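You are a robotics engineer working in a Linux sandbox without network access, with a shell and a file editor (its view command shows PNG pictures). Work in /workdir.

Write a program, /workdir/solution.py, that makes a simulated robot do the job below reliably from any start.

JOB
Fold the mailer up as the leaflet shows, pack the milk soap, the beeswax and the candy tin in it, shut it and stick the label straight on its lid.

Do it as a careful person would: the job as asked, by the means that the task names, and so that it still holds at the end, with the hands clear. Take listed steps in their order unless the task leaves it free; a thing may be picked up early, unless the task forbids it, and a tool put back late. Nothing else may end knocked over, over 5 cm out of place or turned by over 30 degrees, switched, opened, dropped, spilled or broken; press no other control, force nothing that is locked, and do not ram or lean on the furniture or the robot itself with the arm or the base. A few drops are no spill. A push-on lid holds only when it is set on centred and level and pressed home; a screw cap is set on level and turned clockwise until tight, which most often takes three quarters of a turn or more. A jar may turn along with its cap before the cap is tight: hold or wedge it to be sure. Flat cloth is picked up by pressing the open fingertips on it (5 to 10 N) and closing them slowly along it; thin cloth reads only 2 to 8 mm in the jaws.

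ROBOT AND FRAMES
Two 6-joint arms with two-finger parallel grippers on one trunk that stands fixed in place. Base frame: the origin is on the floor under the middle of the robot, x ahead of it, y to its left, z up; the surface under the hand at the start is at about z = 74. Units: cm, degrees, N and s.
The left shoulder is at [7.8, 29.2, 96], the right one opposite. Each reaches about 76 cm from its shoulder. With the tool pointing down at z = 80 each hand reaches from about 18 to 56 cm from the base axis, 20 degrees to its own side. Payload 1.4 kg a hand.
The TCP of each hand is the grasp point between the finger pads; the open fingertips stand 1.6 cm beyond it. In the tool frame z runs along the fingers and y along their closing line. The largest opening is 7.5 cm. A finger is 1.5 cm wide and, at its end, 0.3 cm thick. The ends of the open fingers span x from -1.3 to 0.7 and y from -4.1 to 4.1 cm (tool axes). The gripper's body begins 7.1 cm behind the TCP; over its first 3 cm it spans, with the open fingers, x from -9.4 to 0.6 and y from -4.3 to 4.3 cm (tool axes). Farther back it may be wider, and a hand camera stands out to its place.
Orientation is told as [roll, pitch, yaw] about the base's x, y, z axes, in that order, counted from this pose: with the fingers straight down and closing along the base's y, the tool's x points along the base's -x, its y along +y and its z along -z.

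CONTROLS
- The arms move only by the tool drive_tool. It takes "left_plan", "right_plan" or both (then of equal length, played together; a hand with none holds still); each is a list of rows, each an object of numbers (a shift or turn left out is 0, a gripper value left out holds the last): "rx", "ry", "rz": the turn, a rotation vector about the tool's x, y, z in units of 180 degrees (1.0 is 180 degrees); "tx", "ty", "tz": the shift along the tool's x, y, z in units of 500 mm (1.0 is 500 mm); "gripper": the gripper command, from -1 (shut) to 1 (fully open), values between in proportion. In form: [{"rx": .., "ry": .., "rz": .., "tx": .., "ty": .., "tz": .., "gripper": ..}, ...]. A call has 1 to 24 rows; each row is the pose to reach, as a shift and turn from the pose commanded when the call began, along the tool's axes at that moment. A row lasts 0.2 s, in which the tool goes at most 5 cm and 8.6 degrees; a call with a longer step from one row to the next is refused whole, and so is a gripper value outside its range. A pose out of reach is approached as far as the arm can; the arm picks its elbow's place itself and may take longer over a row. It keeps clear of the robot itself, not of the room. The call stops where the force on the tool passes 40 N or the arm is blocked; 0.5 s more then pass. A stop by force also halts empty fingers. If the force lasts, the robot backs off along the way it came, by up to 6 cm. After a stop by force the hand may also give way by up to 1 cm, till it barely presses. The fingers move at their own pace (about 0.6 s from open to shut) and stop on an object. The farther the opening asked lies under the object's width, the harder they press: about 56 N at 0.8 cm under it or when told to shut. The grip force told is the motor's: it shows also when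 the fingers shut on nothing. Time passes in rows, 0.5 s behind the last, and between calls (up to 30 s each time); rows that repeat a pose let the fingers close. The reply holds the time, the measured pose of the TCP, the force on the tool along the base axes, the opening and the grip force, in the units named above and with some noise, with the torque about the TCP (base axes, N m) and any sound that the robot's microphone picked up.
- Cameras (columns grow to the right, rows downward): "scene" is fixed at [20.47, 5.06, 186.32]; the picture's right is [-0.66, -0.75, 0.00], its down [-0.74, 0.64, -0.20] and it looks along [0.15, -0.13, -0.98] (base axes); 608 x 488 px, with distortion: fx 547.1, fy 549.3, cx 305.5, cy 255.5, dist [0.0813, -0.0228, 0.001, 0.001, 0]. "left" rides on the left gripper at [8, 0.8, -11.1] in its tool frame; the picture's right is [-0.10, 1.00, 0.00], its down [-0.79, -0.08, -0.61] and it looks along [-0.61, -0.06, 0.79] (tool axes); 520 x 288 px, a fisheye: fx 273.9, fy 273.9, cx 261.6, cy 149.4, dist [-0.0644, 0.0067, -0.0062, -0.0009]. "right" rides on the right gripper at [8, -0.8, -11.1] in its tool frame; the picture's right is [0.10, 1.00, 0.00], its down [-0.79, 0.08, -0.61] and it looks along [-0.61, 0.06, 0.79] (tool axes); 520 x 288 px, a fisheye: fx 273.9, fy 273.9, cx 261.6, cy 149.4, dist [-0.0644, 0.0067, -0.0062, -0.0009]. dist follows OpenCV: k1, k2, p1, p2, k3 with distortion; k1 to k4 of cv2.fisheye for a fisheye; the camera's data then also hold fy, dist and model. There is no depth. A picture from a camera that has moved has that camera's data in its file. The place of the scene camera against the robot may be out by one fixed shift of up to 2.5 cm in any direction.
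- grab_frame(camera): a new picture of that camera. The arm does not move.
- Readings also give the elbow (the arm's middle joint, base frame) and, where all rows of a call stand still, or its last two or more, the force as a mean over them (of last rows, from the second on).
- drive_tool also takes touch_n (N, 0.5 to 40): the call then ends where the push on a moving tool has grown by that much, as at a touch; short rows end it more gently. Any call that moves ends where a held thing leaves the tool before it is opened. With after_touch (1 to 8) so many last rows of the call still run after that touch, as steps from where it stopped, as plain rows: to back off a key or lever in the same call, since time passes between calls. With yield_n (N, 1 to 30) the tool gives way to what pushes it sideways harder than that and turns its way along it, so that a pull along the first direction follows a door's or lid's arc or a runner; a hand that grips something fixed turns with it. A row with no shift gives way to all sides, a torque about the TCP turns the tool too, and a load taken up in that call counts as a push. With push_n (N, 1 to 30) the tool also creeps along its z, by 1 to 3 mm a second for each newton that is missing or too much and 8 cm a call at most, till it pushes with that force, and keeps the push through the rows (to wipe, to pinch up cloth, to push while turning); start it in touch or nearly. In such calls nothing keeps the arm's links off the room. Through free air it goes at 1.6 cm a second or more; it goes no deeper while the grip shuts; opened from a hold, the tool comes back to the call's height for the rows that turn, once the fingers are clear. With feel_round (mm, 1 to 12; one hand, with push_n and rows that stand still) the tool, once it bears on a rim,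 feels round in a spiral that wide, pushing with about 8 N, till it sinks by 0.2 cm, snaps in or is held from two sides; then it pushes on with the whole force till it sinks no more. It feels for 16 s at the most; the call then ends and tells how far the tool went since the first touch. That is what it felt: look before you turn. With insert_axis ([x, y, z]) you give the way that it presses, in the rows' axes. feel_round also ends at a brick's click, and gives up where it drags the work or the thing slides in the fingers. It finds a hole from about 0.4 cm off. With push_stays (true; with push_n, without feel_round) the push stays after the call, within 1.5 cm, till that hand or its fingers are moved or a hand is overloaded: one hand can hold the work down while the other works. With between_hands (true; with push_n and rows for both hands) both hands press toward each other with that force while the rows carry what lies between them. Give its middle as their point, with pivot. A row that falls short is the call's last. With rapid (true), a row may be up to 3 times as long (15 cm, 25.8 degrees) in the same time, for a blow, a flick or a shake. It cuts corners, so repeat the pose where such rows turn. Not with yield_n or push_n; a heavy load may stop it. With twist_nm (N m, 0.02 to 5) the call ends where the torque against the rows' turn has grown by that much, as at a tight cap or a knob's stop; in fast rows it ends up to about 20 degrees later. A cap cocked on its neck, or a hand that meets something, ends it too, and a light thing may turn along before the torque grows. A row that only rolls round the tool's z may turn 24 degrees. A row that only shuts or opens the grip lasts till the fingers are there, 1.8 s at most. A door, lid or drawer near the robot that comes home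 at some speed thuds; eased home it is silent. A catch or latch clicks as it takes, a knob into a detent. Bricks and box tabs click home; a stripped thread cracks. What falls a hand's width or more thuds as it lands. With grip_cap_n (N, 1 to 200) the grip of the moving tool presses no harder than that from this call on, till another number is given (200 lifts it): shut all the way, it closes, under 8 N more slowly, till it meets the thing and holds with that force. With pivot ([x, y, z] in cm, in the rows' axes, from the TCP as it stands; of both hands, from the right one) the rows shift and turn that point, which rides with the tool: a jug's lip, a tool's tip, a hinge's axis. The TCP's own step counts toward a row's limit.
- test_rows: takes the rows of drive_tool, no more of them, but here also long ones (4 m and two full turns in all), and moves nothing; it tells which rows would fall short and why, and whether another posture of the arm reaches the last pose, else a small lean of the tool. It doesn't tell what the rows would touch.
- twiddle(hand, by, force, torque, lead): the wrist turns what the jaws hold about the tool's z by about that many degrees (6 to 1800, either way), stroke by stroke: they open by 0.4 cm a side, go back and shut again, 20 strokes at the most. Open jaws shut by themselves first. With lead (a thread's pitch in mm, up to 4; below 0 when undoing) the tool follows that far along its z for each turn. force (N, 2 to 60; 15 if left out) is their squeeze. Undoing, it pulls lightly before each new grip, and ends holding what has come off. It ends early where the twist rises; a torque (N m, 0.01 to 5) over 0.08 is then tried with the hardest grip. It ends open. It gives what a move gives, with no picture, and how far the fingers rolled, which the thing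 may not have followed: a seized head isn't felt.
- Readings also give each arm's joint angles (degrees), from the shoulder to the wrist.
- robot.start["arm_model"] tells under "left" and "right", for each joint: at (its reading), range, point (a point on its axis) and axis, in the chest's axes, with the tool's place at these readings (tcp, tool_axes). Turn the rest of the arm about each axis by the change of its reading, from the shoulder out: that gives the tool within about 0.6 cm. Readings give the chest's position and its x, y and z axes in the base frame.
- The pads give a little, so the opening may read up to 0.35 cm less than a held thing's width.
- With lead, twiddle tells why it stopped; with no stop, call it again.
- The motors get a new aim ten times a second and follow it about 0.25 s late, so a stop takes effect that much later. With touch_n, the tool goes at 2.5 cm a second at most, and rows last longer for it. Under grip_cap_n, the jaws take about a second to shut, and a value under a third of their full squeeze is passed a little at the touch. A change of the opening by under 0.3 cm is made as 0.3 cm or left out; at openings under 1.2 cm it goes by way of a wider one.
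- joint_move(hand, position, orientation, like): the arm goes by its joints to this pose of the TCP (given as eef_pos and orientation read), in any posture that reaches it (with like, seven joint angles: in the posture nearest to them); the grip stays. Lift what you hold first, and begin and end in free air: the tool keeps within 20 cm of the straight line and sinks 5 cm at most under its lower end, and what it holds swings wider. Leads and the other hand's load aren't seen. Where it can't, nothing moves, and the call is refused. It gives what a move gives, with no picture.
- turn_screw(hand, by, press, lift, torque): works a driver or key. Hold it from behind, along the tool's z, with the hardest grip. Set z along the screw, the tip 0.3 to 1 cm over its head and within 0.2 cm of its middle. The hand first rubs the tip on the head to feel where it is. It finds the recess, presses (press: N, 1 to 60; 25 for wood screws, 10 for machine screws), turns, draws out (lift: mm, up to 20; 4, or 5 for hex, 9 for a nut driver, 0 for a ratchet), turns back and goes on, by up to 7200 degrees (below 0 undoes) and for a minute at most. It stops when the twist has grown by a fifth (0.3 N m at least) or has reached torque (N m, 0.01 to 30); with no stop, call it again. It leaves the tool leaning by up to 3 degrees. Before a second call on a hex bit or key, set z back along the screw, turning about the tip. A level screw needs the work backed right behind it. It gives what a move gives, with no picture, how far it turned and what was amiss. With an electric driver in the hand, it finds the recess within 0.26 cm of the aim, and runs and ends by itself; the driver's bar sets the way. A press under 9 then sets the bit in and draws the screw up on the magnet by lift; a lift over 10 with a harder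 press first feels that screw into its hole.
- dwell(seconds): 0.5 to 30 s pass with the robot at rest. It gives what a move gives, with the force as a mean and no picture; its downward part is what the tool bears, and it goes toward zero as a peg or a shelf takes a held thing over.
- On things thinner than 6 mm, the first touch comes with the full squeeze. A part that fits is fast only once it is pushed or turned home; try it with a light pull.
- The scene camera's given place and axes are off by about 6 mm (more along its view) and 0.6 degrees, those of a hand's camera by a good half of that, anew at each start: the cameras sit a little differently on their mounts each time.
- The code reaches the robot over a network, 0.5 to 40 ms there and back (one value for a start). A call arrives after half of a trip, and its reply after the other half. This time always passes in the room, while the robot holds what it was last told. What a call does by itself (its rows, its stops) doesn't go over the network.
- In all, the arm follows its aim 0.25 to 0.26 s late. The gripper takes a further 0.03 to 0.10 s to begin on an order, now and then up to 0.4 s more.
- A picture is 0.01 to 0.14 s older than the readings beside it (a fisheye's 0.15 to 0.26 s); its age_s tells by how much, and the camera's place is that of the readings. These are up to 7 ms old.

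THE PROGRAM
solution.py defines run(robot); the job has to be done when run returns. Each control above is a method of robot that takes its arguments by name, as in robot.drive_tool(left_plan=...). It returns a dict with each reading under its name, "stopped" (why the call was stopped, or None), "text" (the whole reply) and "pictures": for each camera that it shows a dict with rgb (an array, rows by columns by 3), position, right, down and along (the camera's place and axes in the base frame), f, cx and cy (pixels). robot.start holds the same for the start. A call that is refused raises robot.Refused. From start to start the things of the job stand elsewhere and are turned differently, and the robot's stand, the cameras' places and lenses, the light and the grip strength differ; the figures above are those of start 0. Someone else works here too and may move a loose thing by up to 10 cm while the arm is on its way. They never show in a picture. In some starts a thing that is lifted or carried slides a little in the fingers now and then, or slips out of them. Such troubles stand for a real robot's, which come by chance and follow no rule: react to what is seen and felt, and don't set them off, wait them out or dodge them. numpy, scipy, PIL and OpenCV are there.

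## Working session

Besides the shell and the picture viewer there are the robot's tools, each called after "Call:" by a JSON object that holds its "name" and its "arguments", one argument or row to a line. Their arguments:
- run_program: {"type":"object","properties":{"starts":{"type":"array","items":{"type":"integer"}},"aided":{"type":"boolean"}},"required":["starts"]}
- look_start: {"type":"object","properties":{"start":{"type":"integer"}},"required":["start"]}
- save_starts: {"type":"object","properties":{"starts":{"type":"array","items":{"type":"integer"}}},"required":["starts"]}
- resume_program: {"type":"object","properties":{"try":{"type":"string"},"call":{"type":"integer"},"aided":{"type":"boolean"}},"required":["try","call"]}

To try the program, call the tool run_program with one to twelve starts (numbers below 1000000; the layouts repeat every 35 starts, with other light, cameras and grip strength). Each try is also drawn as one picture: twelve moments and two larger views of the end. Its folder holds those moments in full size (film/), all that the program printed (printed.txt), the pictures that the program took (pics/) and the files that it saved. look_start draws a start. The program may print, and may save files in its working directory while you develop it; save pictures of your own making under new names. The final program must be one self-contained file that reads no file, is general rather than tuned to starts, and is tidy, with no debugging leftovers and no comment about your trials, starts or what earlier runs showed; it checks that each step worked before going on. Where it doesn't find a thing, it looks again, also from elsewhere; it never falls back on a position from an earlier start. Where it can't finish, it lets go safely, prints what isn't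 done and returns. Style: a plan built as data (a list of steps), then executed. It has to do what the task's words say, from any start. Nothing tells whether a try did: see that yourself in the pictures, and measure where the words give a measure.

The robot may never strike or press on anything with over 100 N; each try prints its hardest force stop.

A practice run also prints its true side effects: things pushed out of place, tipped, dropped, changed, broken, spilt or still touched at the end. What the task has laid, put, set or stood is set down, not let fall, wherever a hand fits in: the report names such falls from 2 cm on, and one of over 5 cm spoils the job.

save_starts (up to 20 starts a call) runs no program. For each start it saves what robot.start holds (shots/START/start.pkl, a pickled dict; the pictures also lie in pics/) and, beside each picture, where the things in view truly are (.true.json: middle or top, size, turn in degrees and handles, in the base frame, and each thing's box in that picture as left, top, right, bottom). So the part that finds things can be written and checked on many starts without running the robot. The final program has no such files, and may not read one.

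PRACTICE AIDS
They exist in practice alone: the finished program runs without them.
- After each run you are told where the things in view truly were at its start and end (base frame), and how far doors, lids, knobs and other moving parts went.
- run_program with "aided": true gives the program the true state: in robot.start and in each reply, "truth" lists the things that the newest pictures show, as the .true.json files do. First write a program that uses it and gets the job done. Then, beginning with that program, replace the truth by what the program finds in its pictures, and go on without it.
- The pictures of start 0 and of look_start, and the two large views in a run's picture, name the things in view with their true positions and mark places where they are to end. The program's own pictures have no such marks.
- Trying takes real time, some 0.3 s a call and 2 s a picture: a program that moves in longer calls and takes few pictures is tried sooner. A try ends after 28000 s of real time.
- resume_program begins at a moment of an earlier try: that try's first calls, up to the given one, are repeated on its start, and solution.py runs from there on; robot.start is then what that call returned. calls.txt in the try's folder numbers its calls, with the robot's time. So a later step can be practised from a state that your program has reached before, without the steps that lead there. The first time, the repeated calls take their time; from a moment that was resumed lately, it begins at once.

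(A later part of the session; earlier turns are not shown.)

Call:
{"name": "run_program", "arguments": {
  "starts": [28,27,2,8],
  "aided": true
}}

```text
start 28: the program ran to its end; ended at 21 s after 373 calls; force stops 0; side effects: none; picture: runs/012_start28/film.png
truly, at the start (base frame, cm): mailer middle [38.9, -1.3, 74.1], turned -99.0 degrees; milk soap middle [42.3, 24.6, 75.0], turned -20.0 degrees; mailer inside top [39.3, -1.3, 74.3], turned -99.0 degrees; beeswax middle [56.7, 21.8, 74.8], turned -180.0 degrees; candy tin middle [59.3, 37.0, 74.9], turned -98.0 degrees; label middle [55.8, -31.3, 81.5], turned -74.0 degrees; mailer right inner wall middle [35.9, -20.8, 74.1], turned to 0.0 degrees (shut 90.0, open 0.0); mailer right wall top middle [36.5, -17.3, 74.1], turned to 0.0 degrees (shut 90.0, open 0.0); mailer right outer wall middle [37.0, -13.7, 74.1], turned to -0.0 degrees (shut 90.0, open 0.0); label feeder middle [59.4, -30.2, 77.7], turned -74.0 degrees; mailer right front ear middle [28.5, -11.3, 74.1], turned to -0.0 degrees (shut 90.0, open 0.0); mailer right back ear middle [45.8, -14.0, 74.1], turned to 0.0 degrees (shut 90.0, open 0.0)
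truly, at the end (base frame, cm): mailer middle [38.9, -1.3, 74.1], turned -99.0 degrees; milk soap middle [42.3, 24.6, 75.0], turned -20.0 degrees; mailer inside top [39.3, -1.3, 74.3], turned -99.0 degrees; beeswax middle [56.7, 21.8, 74.8], turned -180.0 degrees; candy tin middle [59.3, 37.0, 74.9], turned -98.0 degrees; label middle [55.8, -31.3, 81.5], turned -74.0 degrees; mailer right inner wall middle [35.9, -20.8, 74.1], turned to 0.0 degrees (shut 90.0, open 0.0); mailer right wall top middle [36.5, -17.3, 74.1], turned to 0.0 degrees (shut 90.0, open 0.0); mailer left inner wall middle [41.8, 18.2, 74.1], turned to 0.0 degrees (shut 90.0, open 0.0); mailer left wall top middle [41.3, 14.7, 74.1], turned to 0.0 degrees (shut 90.0, open 0.0); mailer right outer wall middle [37.0, -13.7, 74.1], turned to -0.0 degrees (shut 90.0, open 0.0); mailer left front ear middle [32.0, 11.4, 74.1], turned to -0.0 degrees (shut 90.0, open 0.0); mailer right back ear middle [45.8, -14.0, 74.1], turned to 0.0 degrees (shut 90.0, open 0.0); mailer left outer wall middle [40.8, 11.2, 74.1], turned to -0.0 degrees (shut 90.0, open 0.0); mailer right front ear middle [28.5, -11.3, 74.1], turned to -0.0 degrees (shut 90.0, open 0.0); label feeder middle [59.4, -30.2, 77.7], turned -74.0 degrees
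truly, parts that move: mailer right inner wall turns from 90 (shut) to 0 (open) degrees: 0 at the start, 0 to 0 on the way, 0 at the end; mailer right wall top turns from 90 (shut) to 0 (open) degrees: 0 at the start, 0 to 0 on the way, 0 at the end; mailer right outer wall turns from 90 (shut) to 0 (open) degrees: -0 at the start, -0 to -0 on the way, -0 at the end; mailer right front ear turns from 90 (shut) to 0 (open) degrees: -0 at the start, -0 to -0 on the way, -0 at the end; mailer right back ear turns from 90 (shut) to 0 (open) degrees: 0 at the start, 0 to 0 on the way, 0 at the end; mailer left inner wall turns from 90 (shut) to 0 (open) degrees: 0 at the start, 0 to 0 on the way, 0 at the end; mailer left wall top turns from 90 (shut) to 0 (open) degrees: 0 at the start, 0 to 0 on the way, 0 at the end; mailer left front ear turns from 90 (shut) to 0 (open) degrees: -0 at the start, -0 to -0 on the way, -0 at the end
0.4 left hand would fall short: row 2 (row 2: the arm would meet the other arm; short by 4.2 cm and 0.0 degrees; another posture of the arm reaches the last pose)
right hand would fall short: row 2 (row 2: the arm would meet the other arm; short by 3.3 cm and 0.0 degrees; another posture of the arm reaches the last pose)
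0.5 left hand would fall short: row 2 (row 2: the arm would meet the robot's body; short by 5.3 cm and 0.0 degrees; no clear posture reaches the last pose from here)
right hand would fall short: row 2 (row 2: the arm would meet the robot's body; short by 4.5 cm and 0.0 degrees; no clear posture reaches the last pose from here)
372

start 27: the program ran to its end; ended at 24 s after 353 calls; force stops 0; side effects: none; picture: runs/012_start27/film.png
truly, at the start (base frame, cm): mailer middle [36.0, 7.4, 74.1], turned -62.0 degrees; milk soap middle [39.5, 27.3, 75.0], turned 176.0 degrees; mailer inside top [36.4, 7.6, 74.3], turned -62.0 degrees; beeswax middle [64.3, 35.1, 74.8], turned 8.0 degrees; candy tin middle [40.9, 44.1, 74.9], turned 145.0 degrees; label middle [43.6, -36.4, 81.5], turned -56.0 degrees; mailer left wall top middle [28.3, 21.6, 74.1], turned to 0.0 degrees (shut 90.0, open 0.0); mailer left inner wall middle [26.7, 24.8, 74.1], turned to 0.0 degrees (shut 90.0, open 0.0); mailer left outer wall middle [30.0, 18.5, 74.1], turned to -0.0 degrees (shut 90.0, open 0.0); mailer left back ear middle [38.3, 21.7, 74.1], turned to 0.0 degrees (shut 90.0, open 0.0); label feeder middle [46.8, -34.3, 77.7], turned -56.0 degrees; mailer left front ear middle [22.8, 13.4, 74.1], turned to -0.0 degrees (shut 90.0, open 0.0); mailer left lid wing middle [46.5, 25.1, 74.1], turned to 0.0 degrees (shut 90.0, open 0.0); mailer back wall middle [43.9, 11.6, 74.1], turned to -0.0 degrees (shut 90.0, open 0.0); mailer front wall middle [28.2, 3.2, 74.1], turned to 0.0 degrees (shut 90.0, open 0.0); mailer lid middle [51.5, 15.8, 74.1], turned to -0.0 degrees (shut 90.0, open 0.0)
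truly, at the end (base frame, cm): mailer middle [36.0, 7.4, 74.1], turned -62.0 degrees; milk soap middle [39.5, 27.3, 75.0], turned 176.0 degrees; mailer inside top [36.4, 7.6, 74.3], turned -62.0 degrees; beeswax middle [64.3, 35.1, 74.8], turned 8.0 degrees; candy tin middle [40.9, 44.1, 74.9], turned 145.0 degrees; label middle [43.6, -36.4, 81.5], turned -56.0 degrees; label feeder middle [46.8, -34.3, 77.7], turned -56.0 degrees; mailer left back ear middle [38.3, 21.7, 74.1], turned to 0.0 degrees (shut 90.0, open 0.0); mailer left inner wall middle [26.7, 24.8, 74.1], turned to 0.0 degrees (shut 90.0, open 0.0); mailer left wall top middle [28.3, 21.6, 74.1], turned to 0.0 degrees (shut 90.0, open 0.0); mailer left lid wing middle [46.5, 25.1, 74.1], turned to 0.0 degrees (shut 90.0, open 0.0); mailer left outer wall middle [30.0, 18.5, 74.1], turned to -0.0 degrees (shut 90.0, open 0.0); mailer left front ear middle [22.8, 13.4, 74.1], turned to -0.0 degrees (shut 90.0, open 0.0); mailer back wall middle [43.9, 11.6, 74.1], turned to -0.0 degrees (shut 90.0, open 0.0); mailer lid middle [51.5, 15.8, 74.1], turned to -0.0 degrees (shut 90.0, open 0.0); mailer right inner wall middle [45.3, -10.0, 74.1], turned to 0.0 degrees (shut 90.0, open 0.0)
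truly, parts that move: mailer left wall top turns from 90 (shut) to 0 (open) degrees: 0 at the start, 0 to 0 on the way, 0 at the end; mailer left inner wall turns from 90 (shut) to 0 (open) degrees: 0 at the start, 0 to 0 on the way, 0 at the end; mailer left outer wall turns from 90 (shut) to 0 (open) degrees: -0 at the start, -0 to -0 on the way, -0 at the end; mailer left back ear turns from 90 (shut) to 0 (open) degrees: 0 at the start, 0 to 0 on the way, 0 at the end; mailer left front ear turns from 90 (shut) to 0 (open) degrees: -0 at the start, -0 to -0 on the way, -0 at the end; mailer left lid wing turns from 90 (shut) to 0 (open) degrees: 0 at the start, 0 to 0 on the way, 0 at the end; mailer back wall turns from 90 (shut) to 0 (open) degrees: -0 at the start, -0 to -0 on the way, -0 at the end; mailer front wall turns from 90 (shut) to 0 (open) degrees: 0 at the start, 0 to 0 on the way, 0 at the end
0.7 left hand would fall short: row 2 (row 2: the arm would meet the other arm; short by 6.6 cm and 0.0 degrees; another posture of the arm reaches the last pose)
right hand would fall short: row 2 (row 2: the arm would meet the other arm; short by 6.0 cm and 0.0 degrees; another posture of the arm reaches the last pose)
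0.8 left hand would fall short: row 2 (row 2: the arm would meet the other arm; short by 6.2 cm and 0.0 degrees; another posture of the arm reaches the last pose)
right hand would fall short: row 2 (row 2: the arm would meet the other arm; short by 6.1 cm and 0.0 degrees; another posture of the arm reaches the last pose)
352

start 2: the program ran to its end; ended at 31 s after 335 calls; force stops 0; side effects: none; picture: runs/012_start2/film.png
truly, at the start (base frame, cm): mailer middle [38.2, 9.4, 74.1], turned -90.0 degrees; milk soap middle [57.4, 47.5, 75.0], turned 2.0 degrees; mailer inside top [38.6, 9.4, 74.3], turned -90.0 degrees; beeswax middle [51.8, 34.0, 74.8], turned -124.0 degrees; candy tin middle [60.3, 29.4, 74.9], turned -157.0 degrees; label middle [59.2, -28.2, 81.5], turned -94.0 degrees; mailer right front ear middle [29.4, -2.0, 74.1], turned to -0.0 degrees (shut 90.0, open 0.0); mailer front wall middle [29.4, 9.5, 74.1], turned to 0.0 degrees (shut 90.0, open 0.0); mailer right outer wall middle [38.1, -3.2, 74.1], turned to -0.0 degrees (shut 90.0, open 0.0); mailer right wall top middle [38.1, -6.7, 74.1], turned to 0.0 degrees (shut 90.0, open 0.0); mailer right inner wall middle [38.1, -10.3, 74.1], turned to 0.0 degrees (shut 90.0, open 0.0); mailer left front ear middle [29.5, 21.0, 74.1], turned to -0.0 degrees (shut 90.0, open 0.0); mailer right back ear middle [46.9, -2.1, 74.1], turned to 0.0 degrees (shut 90.0, open 0.0); mailer left inner wall middle [38.4, 29.2, 74.1], turned to 0.0 degrees (shut 90.0, open 0.0); mailer left wall top middle [38.3, 25.6, 74.1], turned to 0.0 degrees (shut 90.0, open 0.0); mailer left outer wall middle [38.3, 22.0, 74.1], turned to -0.0 degrees (shut 90.0, open 0.0)
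truly, at the end (base frame, cm): mailer middle [38.2, 9.4, 74.1], turned -90.0 degrees; milk soap middle [57.4, 47.5, 75.0], turned 2.0 degrees; mailer inside top [38.6, 9.4, 74.3], turned -90.0 degrees; beeswax middle [51.8, 34.0, 74.8], turned -124.0 degrees; candy tin middle [60.3, 29.4, 74.9], turned -157.0 degrees; label middle [59.2, -28.2, 81.5], turned -94.0 degrees; mailer left inner wall middle [38.4, 29.2, 74.1], turned to 0.0 degrees (shut 90.0, open 0.0); mailer left wall top middle [38.3, 25.6, 74.1], turned to 0.0 degrees (shut 90.0, open 0.0); mailer left outer wall middle [38.3, 22.0, 74.1], turned to -0.0 degrees (shut 90.0, open 0.0); mailer left front ear middle [29.5, 21.0, 74.1], turned to -0.0 degrees (shut 90.0, open 0.0); mailer left back ear middle [47.1, 20.9, 74.1], turned to 0.0 degrees (shut 90.0, open 0.0); mailer right inner wall middle [38.1, -10.3, 74.1], turned to 0.0 degrees (shut 90.0, open 0.0); mailer front wall middle [29.4, 9.5, 74.1], turned to 0.0 degrees (shut 90.0, open 0.0); mailer left lid wing middle [56.0, 19.9, 74.1], turned to 0.0 degrees (shut 90.0, open 0.0); mailer right wall top middle [38.1, -6.7, 74.1], turned to 0.0 degrees (shut 90.0, open 0.0); mailer back wall middle [47.1, 9.4, 74.1], turned to -0.0 degrees (shut 90.0, open 0.0)
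truly, parts that move: mailer right front ear turns from 90 (shut) to 0 (open) degrees: -0 at the start, -0 to -0 on the way, -0 at the end; mailer front wall turns from 90 (shut) to 0 (open) degrees: 0 at the start, 0 to 0 on the way, 0 at the end; mailer right outer wall turns from 90 (shut) to 0 (open) degrees: -0 at the start, -0 to -0 on the way, -0 at the end; mailer right wall top turns from 90 (shut) to 0 (open) degrees: 0 at the start, 0 to 0 on the way, 0 at the end; mailer right inner wall turns from 90 (shut) to 0 (open) degrees: 0 at the start, 0 to 0 on the way, 0 at the end; mailer left front ear turns from 90 (shut) to 0 (open) degrees: -0 at the start, -0 to -0 on the way, -0 at the end; mailer right back ear turns from 90 (shut) to 0 (open) degrees: 0 at the start, 0 to 0 on the way, 0 at the end; mailer left inner wall turns from 90 (shut) to 0 (open) degrees: 0 at the start, 0 to 0 on the way, 0 at the end
0.9 left hand would fall short: row 2 (row 2: the arm would meet the other arm; short by 3.6 cm and 0.0 degrees; another posture of the arm reaches the last pose)
right hand would fall short: row 2 (row 2: the arm would meet the other arm; short by 3.9 cm and 0.0 degrees; another posture of the arm reaches the last pose)
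0.6 every row is in reach
334

start 8: the program ran to its end; ended at 20 s after 360 calls; force stops 0; side effects: none; picture: runs/012_start8/film.png
truly, at the start (base frame, cm): mailer middle [43.0, 5.4, 74.1], turned -101.0 degrees; milk soap middle [57.7, 34.1, 75.0], turned -169.0 degrees; mailer inside top [43.3, 5.3, 74.3], turned -101.0 degrees; beeswax middle [46.0, 35.5, 74.8], turned 97.0 degrees; candy tin middle [34.0, 31.3, 74.9], turned 32.0 degrees; label middle [55.6, -36.0, 81.5], turned -79.0 degrees; mailer right front ear middle [32.2, -4.2, 74.1], turned to -0.0 degrees (shut 90.0, open 0.0); mailer right outer wall middle [40.6, -7.0, 74.1], turned to -0.0 degrees (shut 90.0, open 0.0); mailer right wall top middle [39.9, -10.5, 74.1], turned to 0.0 degrees (shut 90.0, open 0.0); mailer front wall middle [34.2, 7.1, 74.1], turned to 0.0 degrees (shut 90.0, open 0.0); mailer right inner wall middle [39.3, -13.9, 74.1], turned to 0.0 degrees (shut 90.0, open 0.0); mailer right back ear middle [49.4, -7.5, 74.1], turned to 0.0 degrees (shut 90.0, open 0.0); mailer left front ear middle [36.5, 18.4, 74.1], turned to -0.0 degrees (shut 90.0, open 0.0); mailer back wall middle [51.7, 3.8, 74.1], turned to -0.0 degrees (shut 90.0, open 0.0); mailer left outer wall middle [45.3, 17.8, 74.1], turned to -0.0 degrees (shut 90.0, open 0.0); mailer right lid wing middle [58.3, -8.3, 74.1], turned to 0.0 degrees (shut 90.0, open 0.0)
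truly, at the end (base frame, cm): mailer middle [43.0, 5.4, 74.1], turned -101.0 degrees; milk soap middle [57.7, 34.1, 75.0], turned -169.0 degrees; mailer inside top [43.3, 5.3, 74.3], turned -101.0 degrees; beeswax middle [46.0, 35.5, 74.8], turned 97.0 degrees; candy tin middle [34.0, 31.3, 74.9], turned 32.0 degrees; label middle [55.6, -36.0, 81.5], turned -79.0 degrees; mailer left inner wall middle [46.6, 24.8, 74.1], turned to 0.0 degrees (shut 90.0, open 0.0); mailer left front ear middle [36.5, 18.4, 74.1], turned to -0.0 degrees (shut 90.0, open 0.0); mailer left wall top middle [46.0, 21.3, 74.1], turned to 0.0 degrees (shut 90.0, open 0.0); mailer left outer wall middle [45.3, 17.8, 74.1], turned to -0.0 degrees (shut 90.0, open 0.0); mailer right inner wall middle [39.3, -13.9, 74.1], turned to 0.0 degrees (shut 90.0, open 0.0); mailer right wall top middle [39.9, -10.5, 74.1], turned to 0.0 degrees (shut 90.0, open 0.0); label feeder middle [59.4, -35.3, 77.7], turned -79.0 degrees; mailer front wall middle [34.2, 7.1, 74.1], turned to 0.0 degrees (shut 90.0, open 0.0); mailer left back ear middle [53.7, 15.1, 74.1], turned to 0.0 degrees (shut 90.0, open 0.0); mailer right outer wall middle [40.6, -7.0, 74.1], turned to -0.0 degrees (shut 90.0, open 0.0)
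truly, parts that move: mailer right front ear turns from 90 (shut) to 0 (open) degrees: -0 at the start, -0 to -0 on the way, -0 at the end; mailer right outer wall turns from 90 (shut) to 0 (open) degrees: -0 at the start, -0 to -0 on the way, -0 at the end; mailer right wall top turns from 90 (shut) to 0 (open) degrees: 0 at the start, 0 to 0 on the way, 0 at the end; mailer front wall turns from 90 (shut) to 0 (open) degrees: 0 at the start, 0 to 0 on the way, 0 at the end; mailer right inner wall turns from 90 (shut) to 0 (open) degrees: 0 at the start, 0 to 0 on the way, 0 at the end; mailer right back ear turns from 90 (shut) to 0 (open) degrees: 0 at the start, 0 to 0 on the way, 0 at the end; mailer left front ear turns from 90 (shut) to 0 (open) degrees: -0 at the start, -0 to -0 on the way, -0 at the end; mailer back wall turns from 90 (shut) to 0 (open) degrees: -0 at the start, -0 to -0 on the way, -0 at the end
0.6 left hand would fall short: row 2 (row 2: the arm would meet the other arm; short by 10.9 cm and 0.0 degrees; another posture of the arm reaches the last pose)
right hand would fall short: row 2 (row 2: the arm would meet the other arm; short by 11.0 cm and 0.0 degrees; another posture of the arm reaches the last pose)
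0.5 every row is in reach
359
```

```bash
cd /workdir; ls dev runs
```

```text
dev:
cal2.pkl
cal27.pkl
cal28.pkl
calfit.py
calfit2.py
calfit3.py
calfit4.py
cam.py
chk.py
dry.py
e1.py
e2.py
e3.py
e4.py
e5.py
e6.py
e7.py
flat.py
geom.py
kin.py
leaf.png
lib0.py
lib1.py
m0.jpg
m1.jpg
m2.jpg
mont.py
ortho.png
ortho.py
prof.py
s28.py
summ.py
v.jpg

runs:
003_start27
004_start28
005_start28
006_start2
006_start27
006_start28
007_start28
008_start28
009_start28
010_start28
011_start28
012_start2
012_start27
012_start28
012_start8
```

```bash
cd /workdir/dev; cat lib1.py; echo ------; cat kin.py; echo ------; cat s28.py; echo -----; cat e7.py
```

```text
import time, json, pickle
import numpy as np, cv2
from scipy.spatial.transform import Rotation as Rot
np.set_printoptions(precision=2, suppress=True, linewidth=200)
R0 = np.diag([-1.0, 1.0, -1.0])
HANDS=('left','right')
def rpy(r, p, y):
    return Rot.from_euler('xyz', [r, p, y], degrees=True).as_matrix() @ R0
def unit(v):
    v = np.asarray(v, float); return v / np.linalg.norm(v)
def frame(z, x):
    z = unit(z); x = np.asarray(x, float); x = unit(x - z * (x @ z))
    return np.stack([x, np.cross(z, x), z], 1)
def rv(w): return Rot.from_rotvec(np.radians(w)).as_matrix()
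def lg(R): return np.degrees(Rot.from_matrix(R).as_rotvec())
def aim(az, tilt, cam):
    """tool leaning by tilt, pointing toward azimuth az; camera side toward azimuth cam (before leaning)"""
    a=np.radians(az); return rv(tilt*np.array([np.sin(a),-np.cos(a),0]))@rv([0,0,cam-180])@R0
TIP=np.array([0,0,1.6])
class Bot:
    def __init__(s, robot, cal, M):
        s.r = robot; s.last = robot.start; s.cmd = {}; s.cal=cal; s.M=M; s.aimed={}
        s.arm={h:Arm(AM[h]) for h in HANDS}
        for h in HANDS: s.cmd[h] = s.read(h); s.aimed[h]=s.pose(h)
    def read(s, h):
        return np.array(s.last[h + '_eef_pos'], float), rpy(*s.last[h + '_orientation'])
    def q(s,h): return np.array(s.last[h+'_joint angles'])[s.arm[h].idx]
    def pose(s,h):
        """true tip pose in the mailer frame"""
        A=s.arm[h]; x=s.cal[h]; q,_=A.ik(*s.read(h),s.q(h)); p,R,pts,_=A.fk(q+x[:6])
        W=rv([x[15],x[16],0]); p=W@(p-pts[0])+pts[0]+x[12:15]; R=W@R
        c,Q=s.M; return Q.T@(p+R@TIP-c),Q.T@R
    def toread(s,h,p,R,q):
        A=s.arm[h]; x=s.cal[h]; c,Q=s.M; R=Q@R; p=Q@np.asarray(p,float)+c-R@TIP
        W=rv([x[15],x[16],0]); p=W.T@(p-x[12:15]-A.pt[0])+A.pt[0]; R=W.T@R
        lim=A.lim.copy(); A.lim=lim+x[:6,None]; q2,e=A.ik(p,R,q+x[:6]); A.lim=lim; q=q2-x[:6]
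        if e>0.3: print('UNREACHABLE',h,e,q)
        return A.fk(q)[:2],q
    def rows(s, h, poses, g):
        p0, Ra = s.cmd[h]; out = []
        for p, R in poses:
            t = Ra.T @ (p - p0) / 50; w = lg(Ra.T @ R)/180
            row = dict(tx=t[0], ty=t[1], tz=t[2], rx=w[0], ry=w[1], rz=w[2])
            if g is not None: row['gripper'] = g
            out.append({k: float(v) for k, v in row.items()})
        return out
    def go(s, step=4.0, turn=7.5, hold=0, g=None, opts={}, **goal):
        goal={h:(w if isinstance(w,list) else [w]) for h,w in goal.items()}
        paths={h:[] for h in goal}; cur={h:s.aimed[h] for h in goal}
        for k in range(len(next(iter(goal.values())))):
            W={h:(np.array(w[k][0],float),w[k][1] if w[k][1] is not None else cur[h][1]) for h,w in goal.items()}
            n=max(int(np.ceil(max(1e-3,np.linalg.norm(p-cur[h][0])/step,np.linalg.norm(lg(cur[h][1].T@R))/turn))) for h,(p,R) in W.items())
            for h,(p,R) in W.items():
                p0,Ra=cur[h]; w=lg(Ra.T@R)
                paths[h]+=[(p0+(p-p0)*i/n,Ra@rv(w*i/n)) for i in range(1,n+1)]; cur[h]=(p,R)
        rp={}
        for h,P in paths.items():
            q=s.q(h); rp[h]=[]
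            for p,R in P+[P[-1]]*hold:
                o,q=s.toread(h,p,R,q); rp[h].append(o)
            s.aimed[h]=P[-1]
        return s.play(rp, g, opts)
    def play(s, paths, g=None, opts={}):
        n = len(next(iter(paths.values())))
        for i in range(0, n, 24):
            a = {h + '_plan': s.rows(h, P[i:i + 24], g.get(h) if isinstance(g, dict) else g) for h, P in paths.items()}
            s.last = s.r.drive_tool(**a, **opts)
            for h, P in paths.items(): s.cmd[h] = P[i:i + 24][-1]
            extra=[l for l in s.last['text'].split('\n') if not l.startswith(('time','left_','right_','chest','left joints','right joints'))]
            if extra: print('  >>',extra)
            if s.last['stopped'] or any('short' in l for l in extra):
                for h in paths: s.cmd[h] = s.read(h); s.aimed[h]=s.pose(h)
                break
        return s.last
    def fix(s,h,p,R=None,n=2,tol=0.12,w=(1,1,1)):
        for _ in range(n):
            a,Ra=s.pose(h); e=(np.array(p)-a)*w
            if np.linalg.norm(e)<tol: break
            s.go(**{h:(s.aimed[h][0]+e,s.aimed[h][1] if R is None else R@Ra.T@s.aimed[h][1])})
    def show(s, h, tag=''):
        L = s.last; p,R=s.pose(h)
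        print(tag, h[0], 't', L['time'], 'aim', s.aimed[h][0], 'tip', p, 'dR', lg(R@s.aimed[h][1].T).round(1), 'F', (s.M[1].T@L[h + '_contact_force']).round(1), 'w', L[h + '_grip_width'])
    def truth(s,r=None):
        o=[]
        for t in (r or s.last).get('truth',[]):
            if t['name']=='mailer': o.append('M %s %s t%s'%(t['centre'],t['yaw'],t['tilt']))
            elif 'now' in t and abs(t['now'])>0.6: o.append('%s %.0f'%(''.join(w[0] if w in('left','right','wall') else w[:3].capitalize() for w in t['name'].split()[1:]),t['now']))
        print('    T:','; '.join(sorted(o)))
    def look(s, *cs):
        for c in cs: r = s.r.grab_frame(camera=c); s.truth(r)
        return r
------
class Arm:
    def __init__(s, m):
        idx = [0, 1, 3, 4, 5, 6]; s.idx = idx
        s.at = np.array(m['at'])[idx]; s.lim = np.array(m['range'])[idx]
        s.pt = np.array(m['point'])[idx] + [0, 0, 96.0]; s.ax = np.array(m['axis'])[idx]
        s.ax /= np.linalg.norm(s.ax, axis=1)[:, None]
        s.p = np.array(m['tcp']) + [0, 0, 96.0]; s.R = Rot.from_matrix(np.array(m['tool_axes']).T).as_matrix()
        s.K = [np.cross(np.eye(3), a) for a in s.ax]
    def fk(s, q):
        R = np.eye(3); t = np.zeros(3); pts = []; axs = []
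        for a, K, c, d in zip(s.ax, s.K, s.pt, np.radians(np.asarray(q) - s.at)):
            pts.append(R @ c + t); axs.append(R @ a)
            Q = np.eye(3) + np.sin(d) * K + (1 - np.cos(d)) * K @ K
            t = t + R @ (c - Q @ c); R = R @ Q
        return R @ s.p + t, R @ s.R, np.array(pts), np.array(axs)
    def ik(s, p, R, q=None):
        q = np.array(s.at if q is None else q, float)
        for _ in range(60):
            p1, R1, pts, axs = s.fk(q)
            e = np.r_[p - p1, 15 * Rot.from_matrix(R @ R1.T).as_rotvec()]
            if np.linalg.norm(e) < 0.005: break
            J = np.r_[np.cross(axs, p1 - pts).T, 15 * axs.T]
            d = np.degrees(np.linalg.solve(J.T @ J + 0.5 * np.eye(6), J.T @ e))
            q = np.clip(q + d * min(1, 25 / np.abs(d).max()), s.lim[:, 0], s.lim[:, 1])
        return q, np.linalg.norm(e)
    def margin(s, q):
        return min((q - s.lim[:, 0]).min(), (s.lim[:, 1] - q).min())
------
AM={'left': {'at': [-43.12, 23.4, 0.0, 81.58, 74.35, 90.5, -42.86], 'range': [[-148.0, 173.0], [-88.0, 118.0], [0.0, 0.0], [2.0, 175.0], [-88.0, 88.0], [2.0, 178.0], [-118.0, 118.0]], 'point': [[6.0, 30.0, -4.09], [7.46, 31.37, 0.0], [7.46, 31.37, 0.0], [15.11, 38.53, 24.23], [33.52, 55.77, 23.69], [36.47, 58.53, 16.34], [33.59, 55.88, 12.76]], 'axis': [[0.0, 0.0, -1.0], [-0.6836, 0.7299, 0.0], [0.0, 0.0, 0.0], [-0.6836, 0.7299, 0.0], [-0.6836, 0.7299, 0.0], [0.7298, 0.6835, 0.0118], [-0.0026, -0.0145, 0.9999]], 'slides': [False, False, False, False, False, False, False], 'tcp': [29.23, 56.05, -0.35], 'tool_axes': [[-1.0, -0.0047, -0.0026], [-0.0047, 0.9999, 0.0145], [0.0026, 0.0145, -0.9999]]}, 'right': {'at': [-25.93, 5.64, 0.0, 104.34, 69.65, 90.63, -25.57], 'range': [[-148.0, 173.0], [-88.0, 118.0], [0.0, 0.0], [2.0, 175.0], [-88.0, 88.0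], [2.0, 178.0], [-118.0, 118.0]], 'point': [[6.0, -30.0, -4.09], [7.8, -30.87, 0.0], [7.8, -30.87, 0.0], [10.13, -32.01, 26.27], [32.69, -42.97, 23.54], [36.28, -44.72, 16.16], [32.73, -43.04, 12.61]], 'axis': [[0.0, 0.0, 1.0], [0.4373, 0.8993, 0.0], [0.0, 0.0, 0.0], [0.4373, 0.8993, 0.0], [0.4373, 0.8993, 0.0], [-0.8993, 0.4373, -0.0063], [0.0009, -0.0126, -0.9999]], 'slides': [False, False, False, False, False, False, False], 'tcp': [28.34, -43.18, -0.5], 'tool_axes': [[-1.0, 0.0062, -0.0009], [0.0063, 0.9999, -0.0126], [0.0009, -0.0126, -0.9999]]}}
CAL={'left':np.array([0.67,1.05,0.12,-1.94,0.47,1.,-0.29,-0.29,0.15,-0.5,0.12,0.03,-0.28,0.37,0.02,-0.28,-0.91]),
'right':np.array([-0.56,-0.34,0.98,-4.77,-1.01,-2.89,0.19,-0.25,-0.07,0.17,0.,0.04,-1.93,0.34,0.02,-0.05,-0.53])}
M0=(np.array([38.9,-1.3,74.0]),rv([0,0,-9]))
-----
def run(robot):
    arms={h:Arm(robot.start['arm_model'][h]) for h in HANDS}
    cur={h:(np.array(robot.start[h+'_eef_pos']),rpy(*robot.start[h+'_orientation'])) for h in HANDS}
    def row(h,p,R):
        p0,Ra=cur[h]; t=Ra.T@(p-p0)/50; w=lg(Ra.T@R)/180
        return {k:float(v) for k,v in zip(('tx','ty','tz','rx','ry','rz'),np.r_[t,w])}
    home={'left':(np.array([35,32,92.]),R0),'right':(np.array([35,-32,92.]),R0)}
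    seed=int(robot.start['left_eef_pos'][0]*100); rng=np.random.default_rng(seed)
    g=-1 if seed%2 else 1
    for f in (0.5,1):
        robot.drive_tool(**{h+'_plan':[dict(row(h,cur[h][0]+(home[h][0]-cur[h][0])*i/12,R0),gripper=g) for i in range(1,13)] for h in HANDS}); cur=dict(home); break
    def ok(h,poses):
        A=arms[h]; q,_=A.ik(*cur[h]); p0,Ra=cur[h]
        for p,R in poses:
            w=lg(Ra.T@R)
            for f in np.linspace(.125,1,8):
                q,e=A.ik(p0+(p-p0)*f,Ra@rv(w*f),q)
                if e>.05 or A.margin(q)<3: return False
            p0,Ra=p,R
        return True
    log=[]; t0=time.time()
    while time.time()-t0<240:
        P={}; body=rng.random()<0.2
        for h,sg in (('left',1),('right',-1)):
            while 1:
                R=aim(-sg*rng.uniform(-30,160),rng.uniform(0,50),180-sg*rng.uniform(-60,140))
                e=np.array([rng.uniform(30,48),-sg*rng.uniform(0,4),rng.uniform(76,86)]); s=e+[0,sg*24,0]
                if body: s=np.array([36,sg*rng.uniform(14,25),e[2]]); e=s-[rng.uniform(12,24),0,0]
                if ok(h,[(s,R),(e,R)]): break
            P[h]=(s,e,R)
        t=time.time()
        try: r=robot.test_rows(**{h+'_plan':[row(h,P[h][0],P[h][2]),row(h,P[h][1],P[h][2])] for h in HANDS})['text']
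        except robot.Refused as e: r='REF '+str(e)
        log.append((P,g,r))
        if len(log)<3: print(round(time.time()-t,1),r)
    print(len(log)); pickle.dump(log,open('log.pkl','wb'))
```

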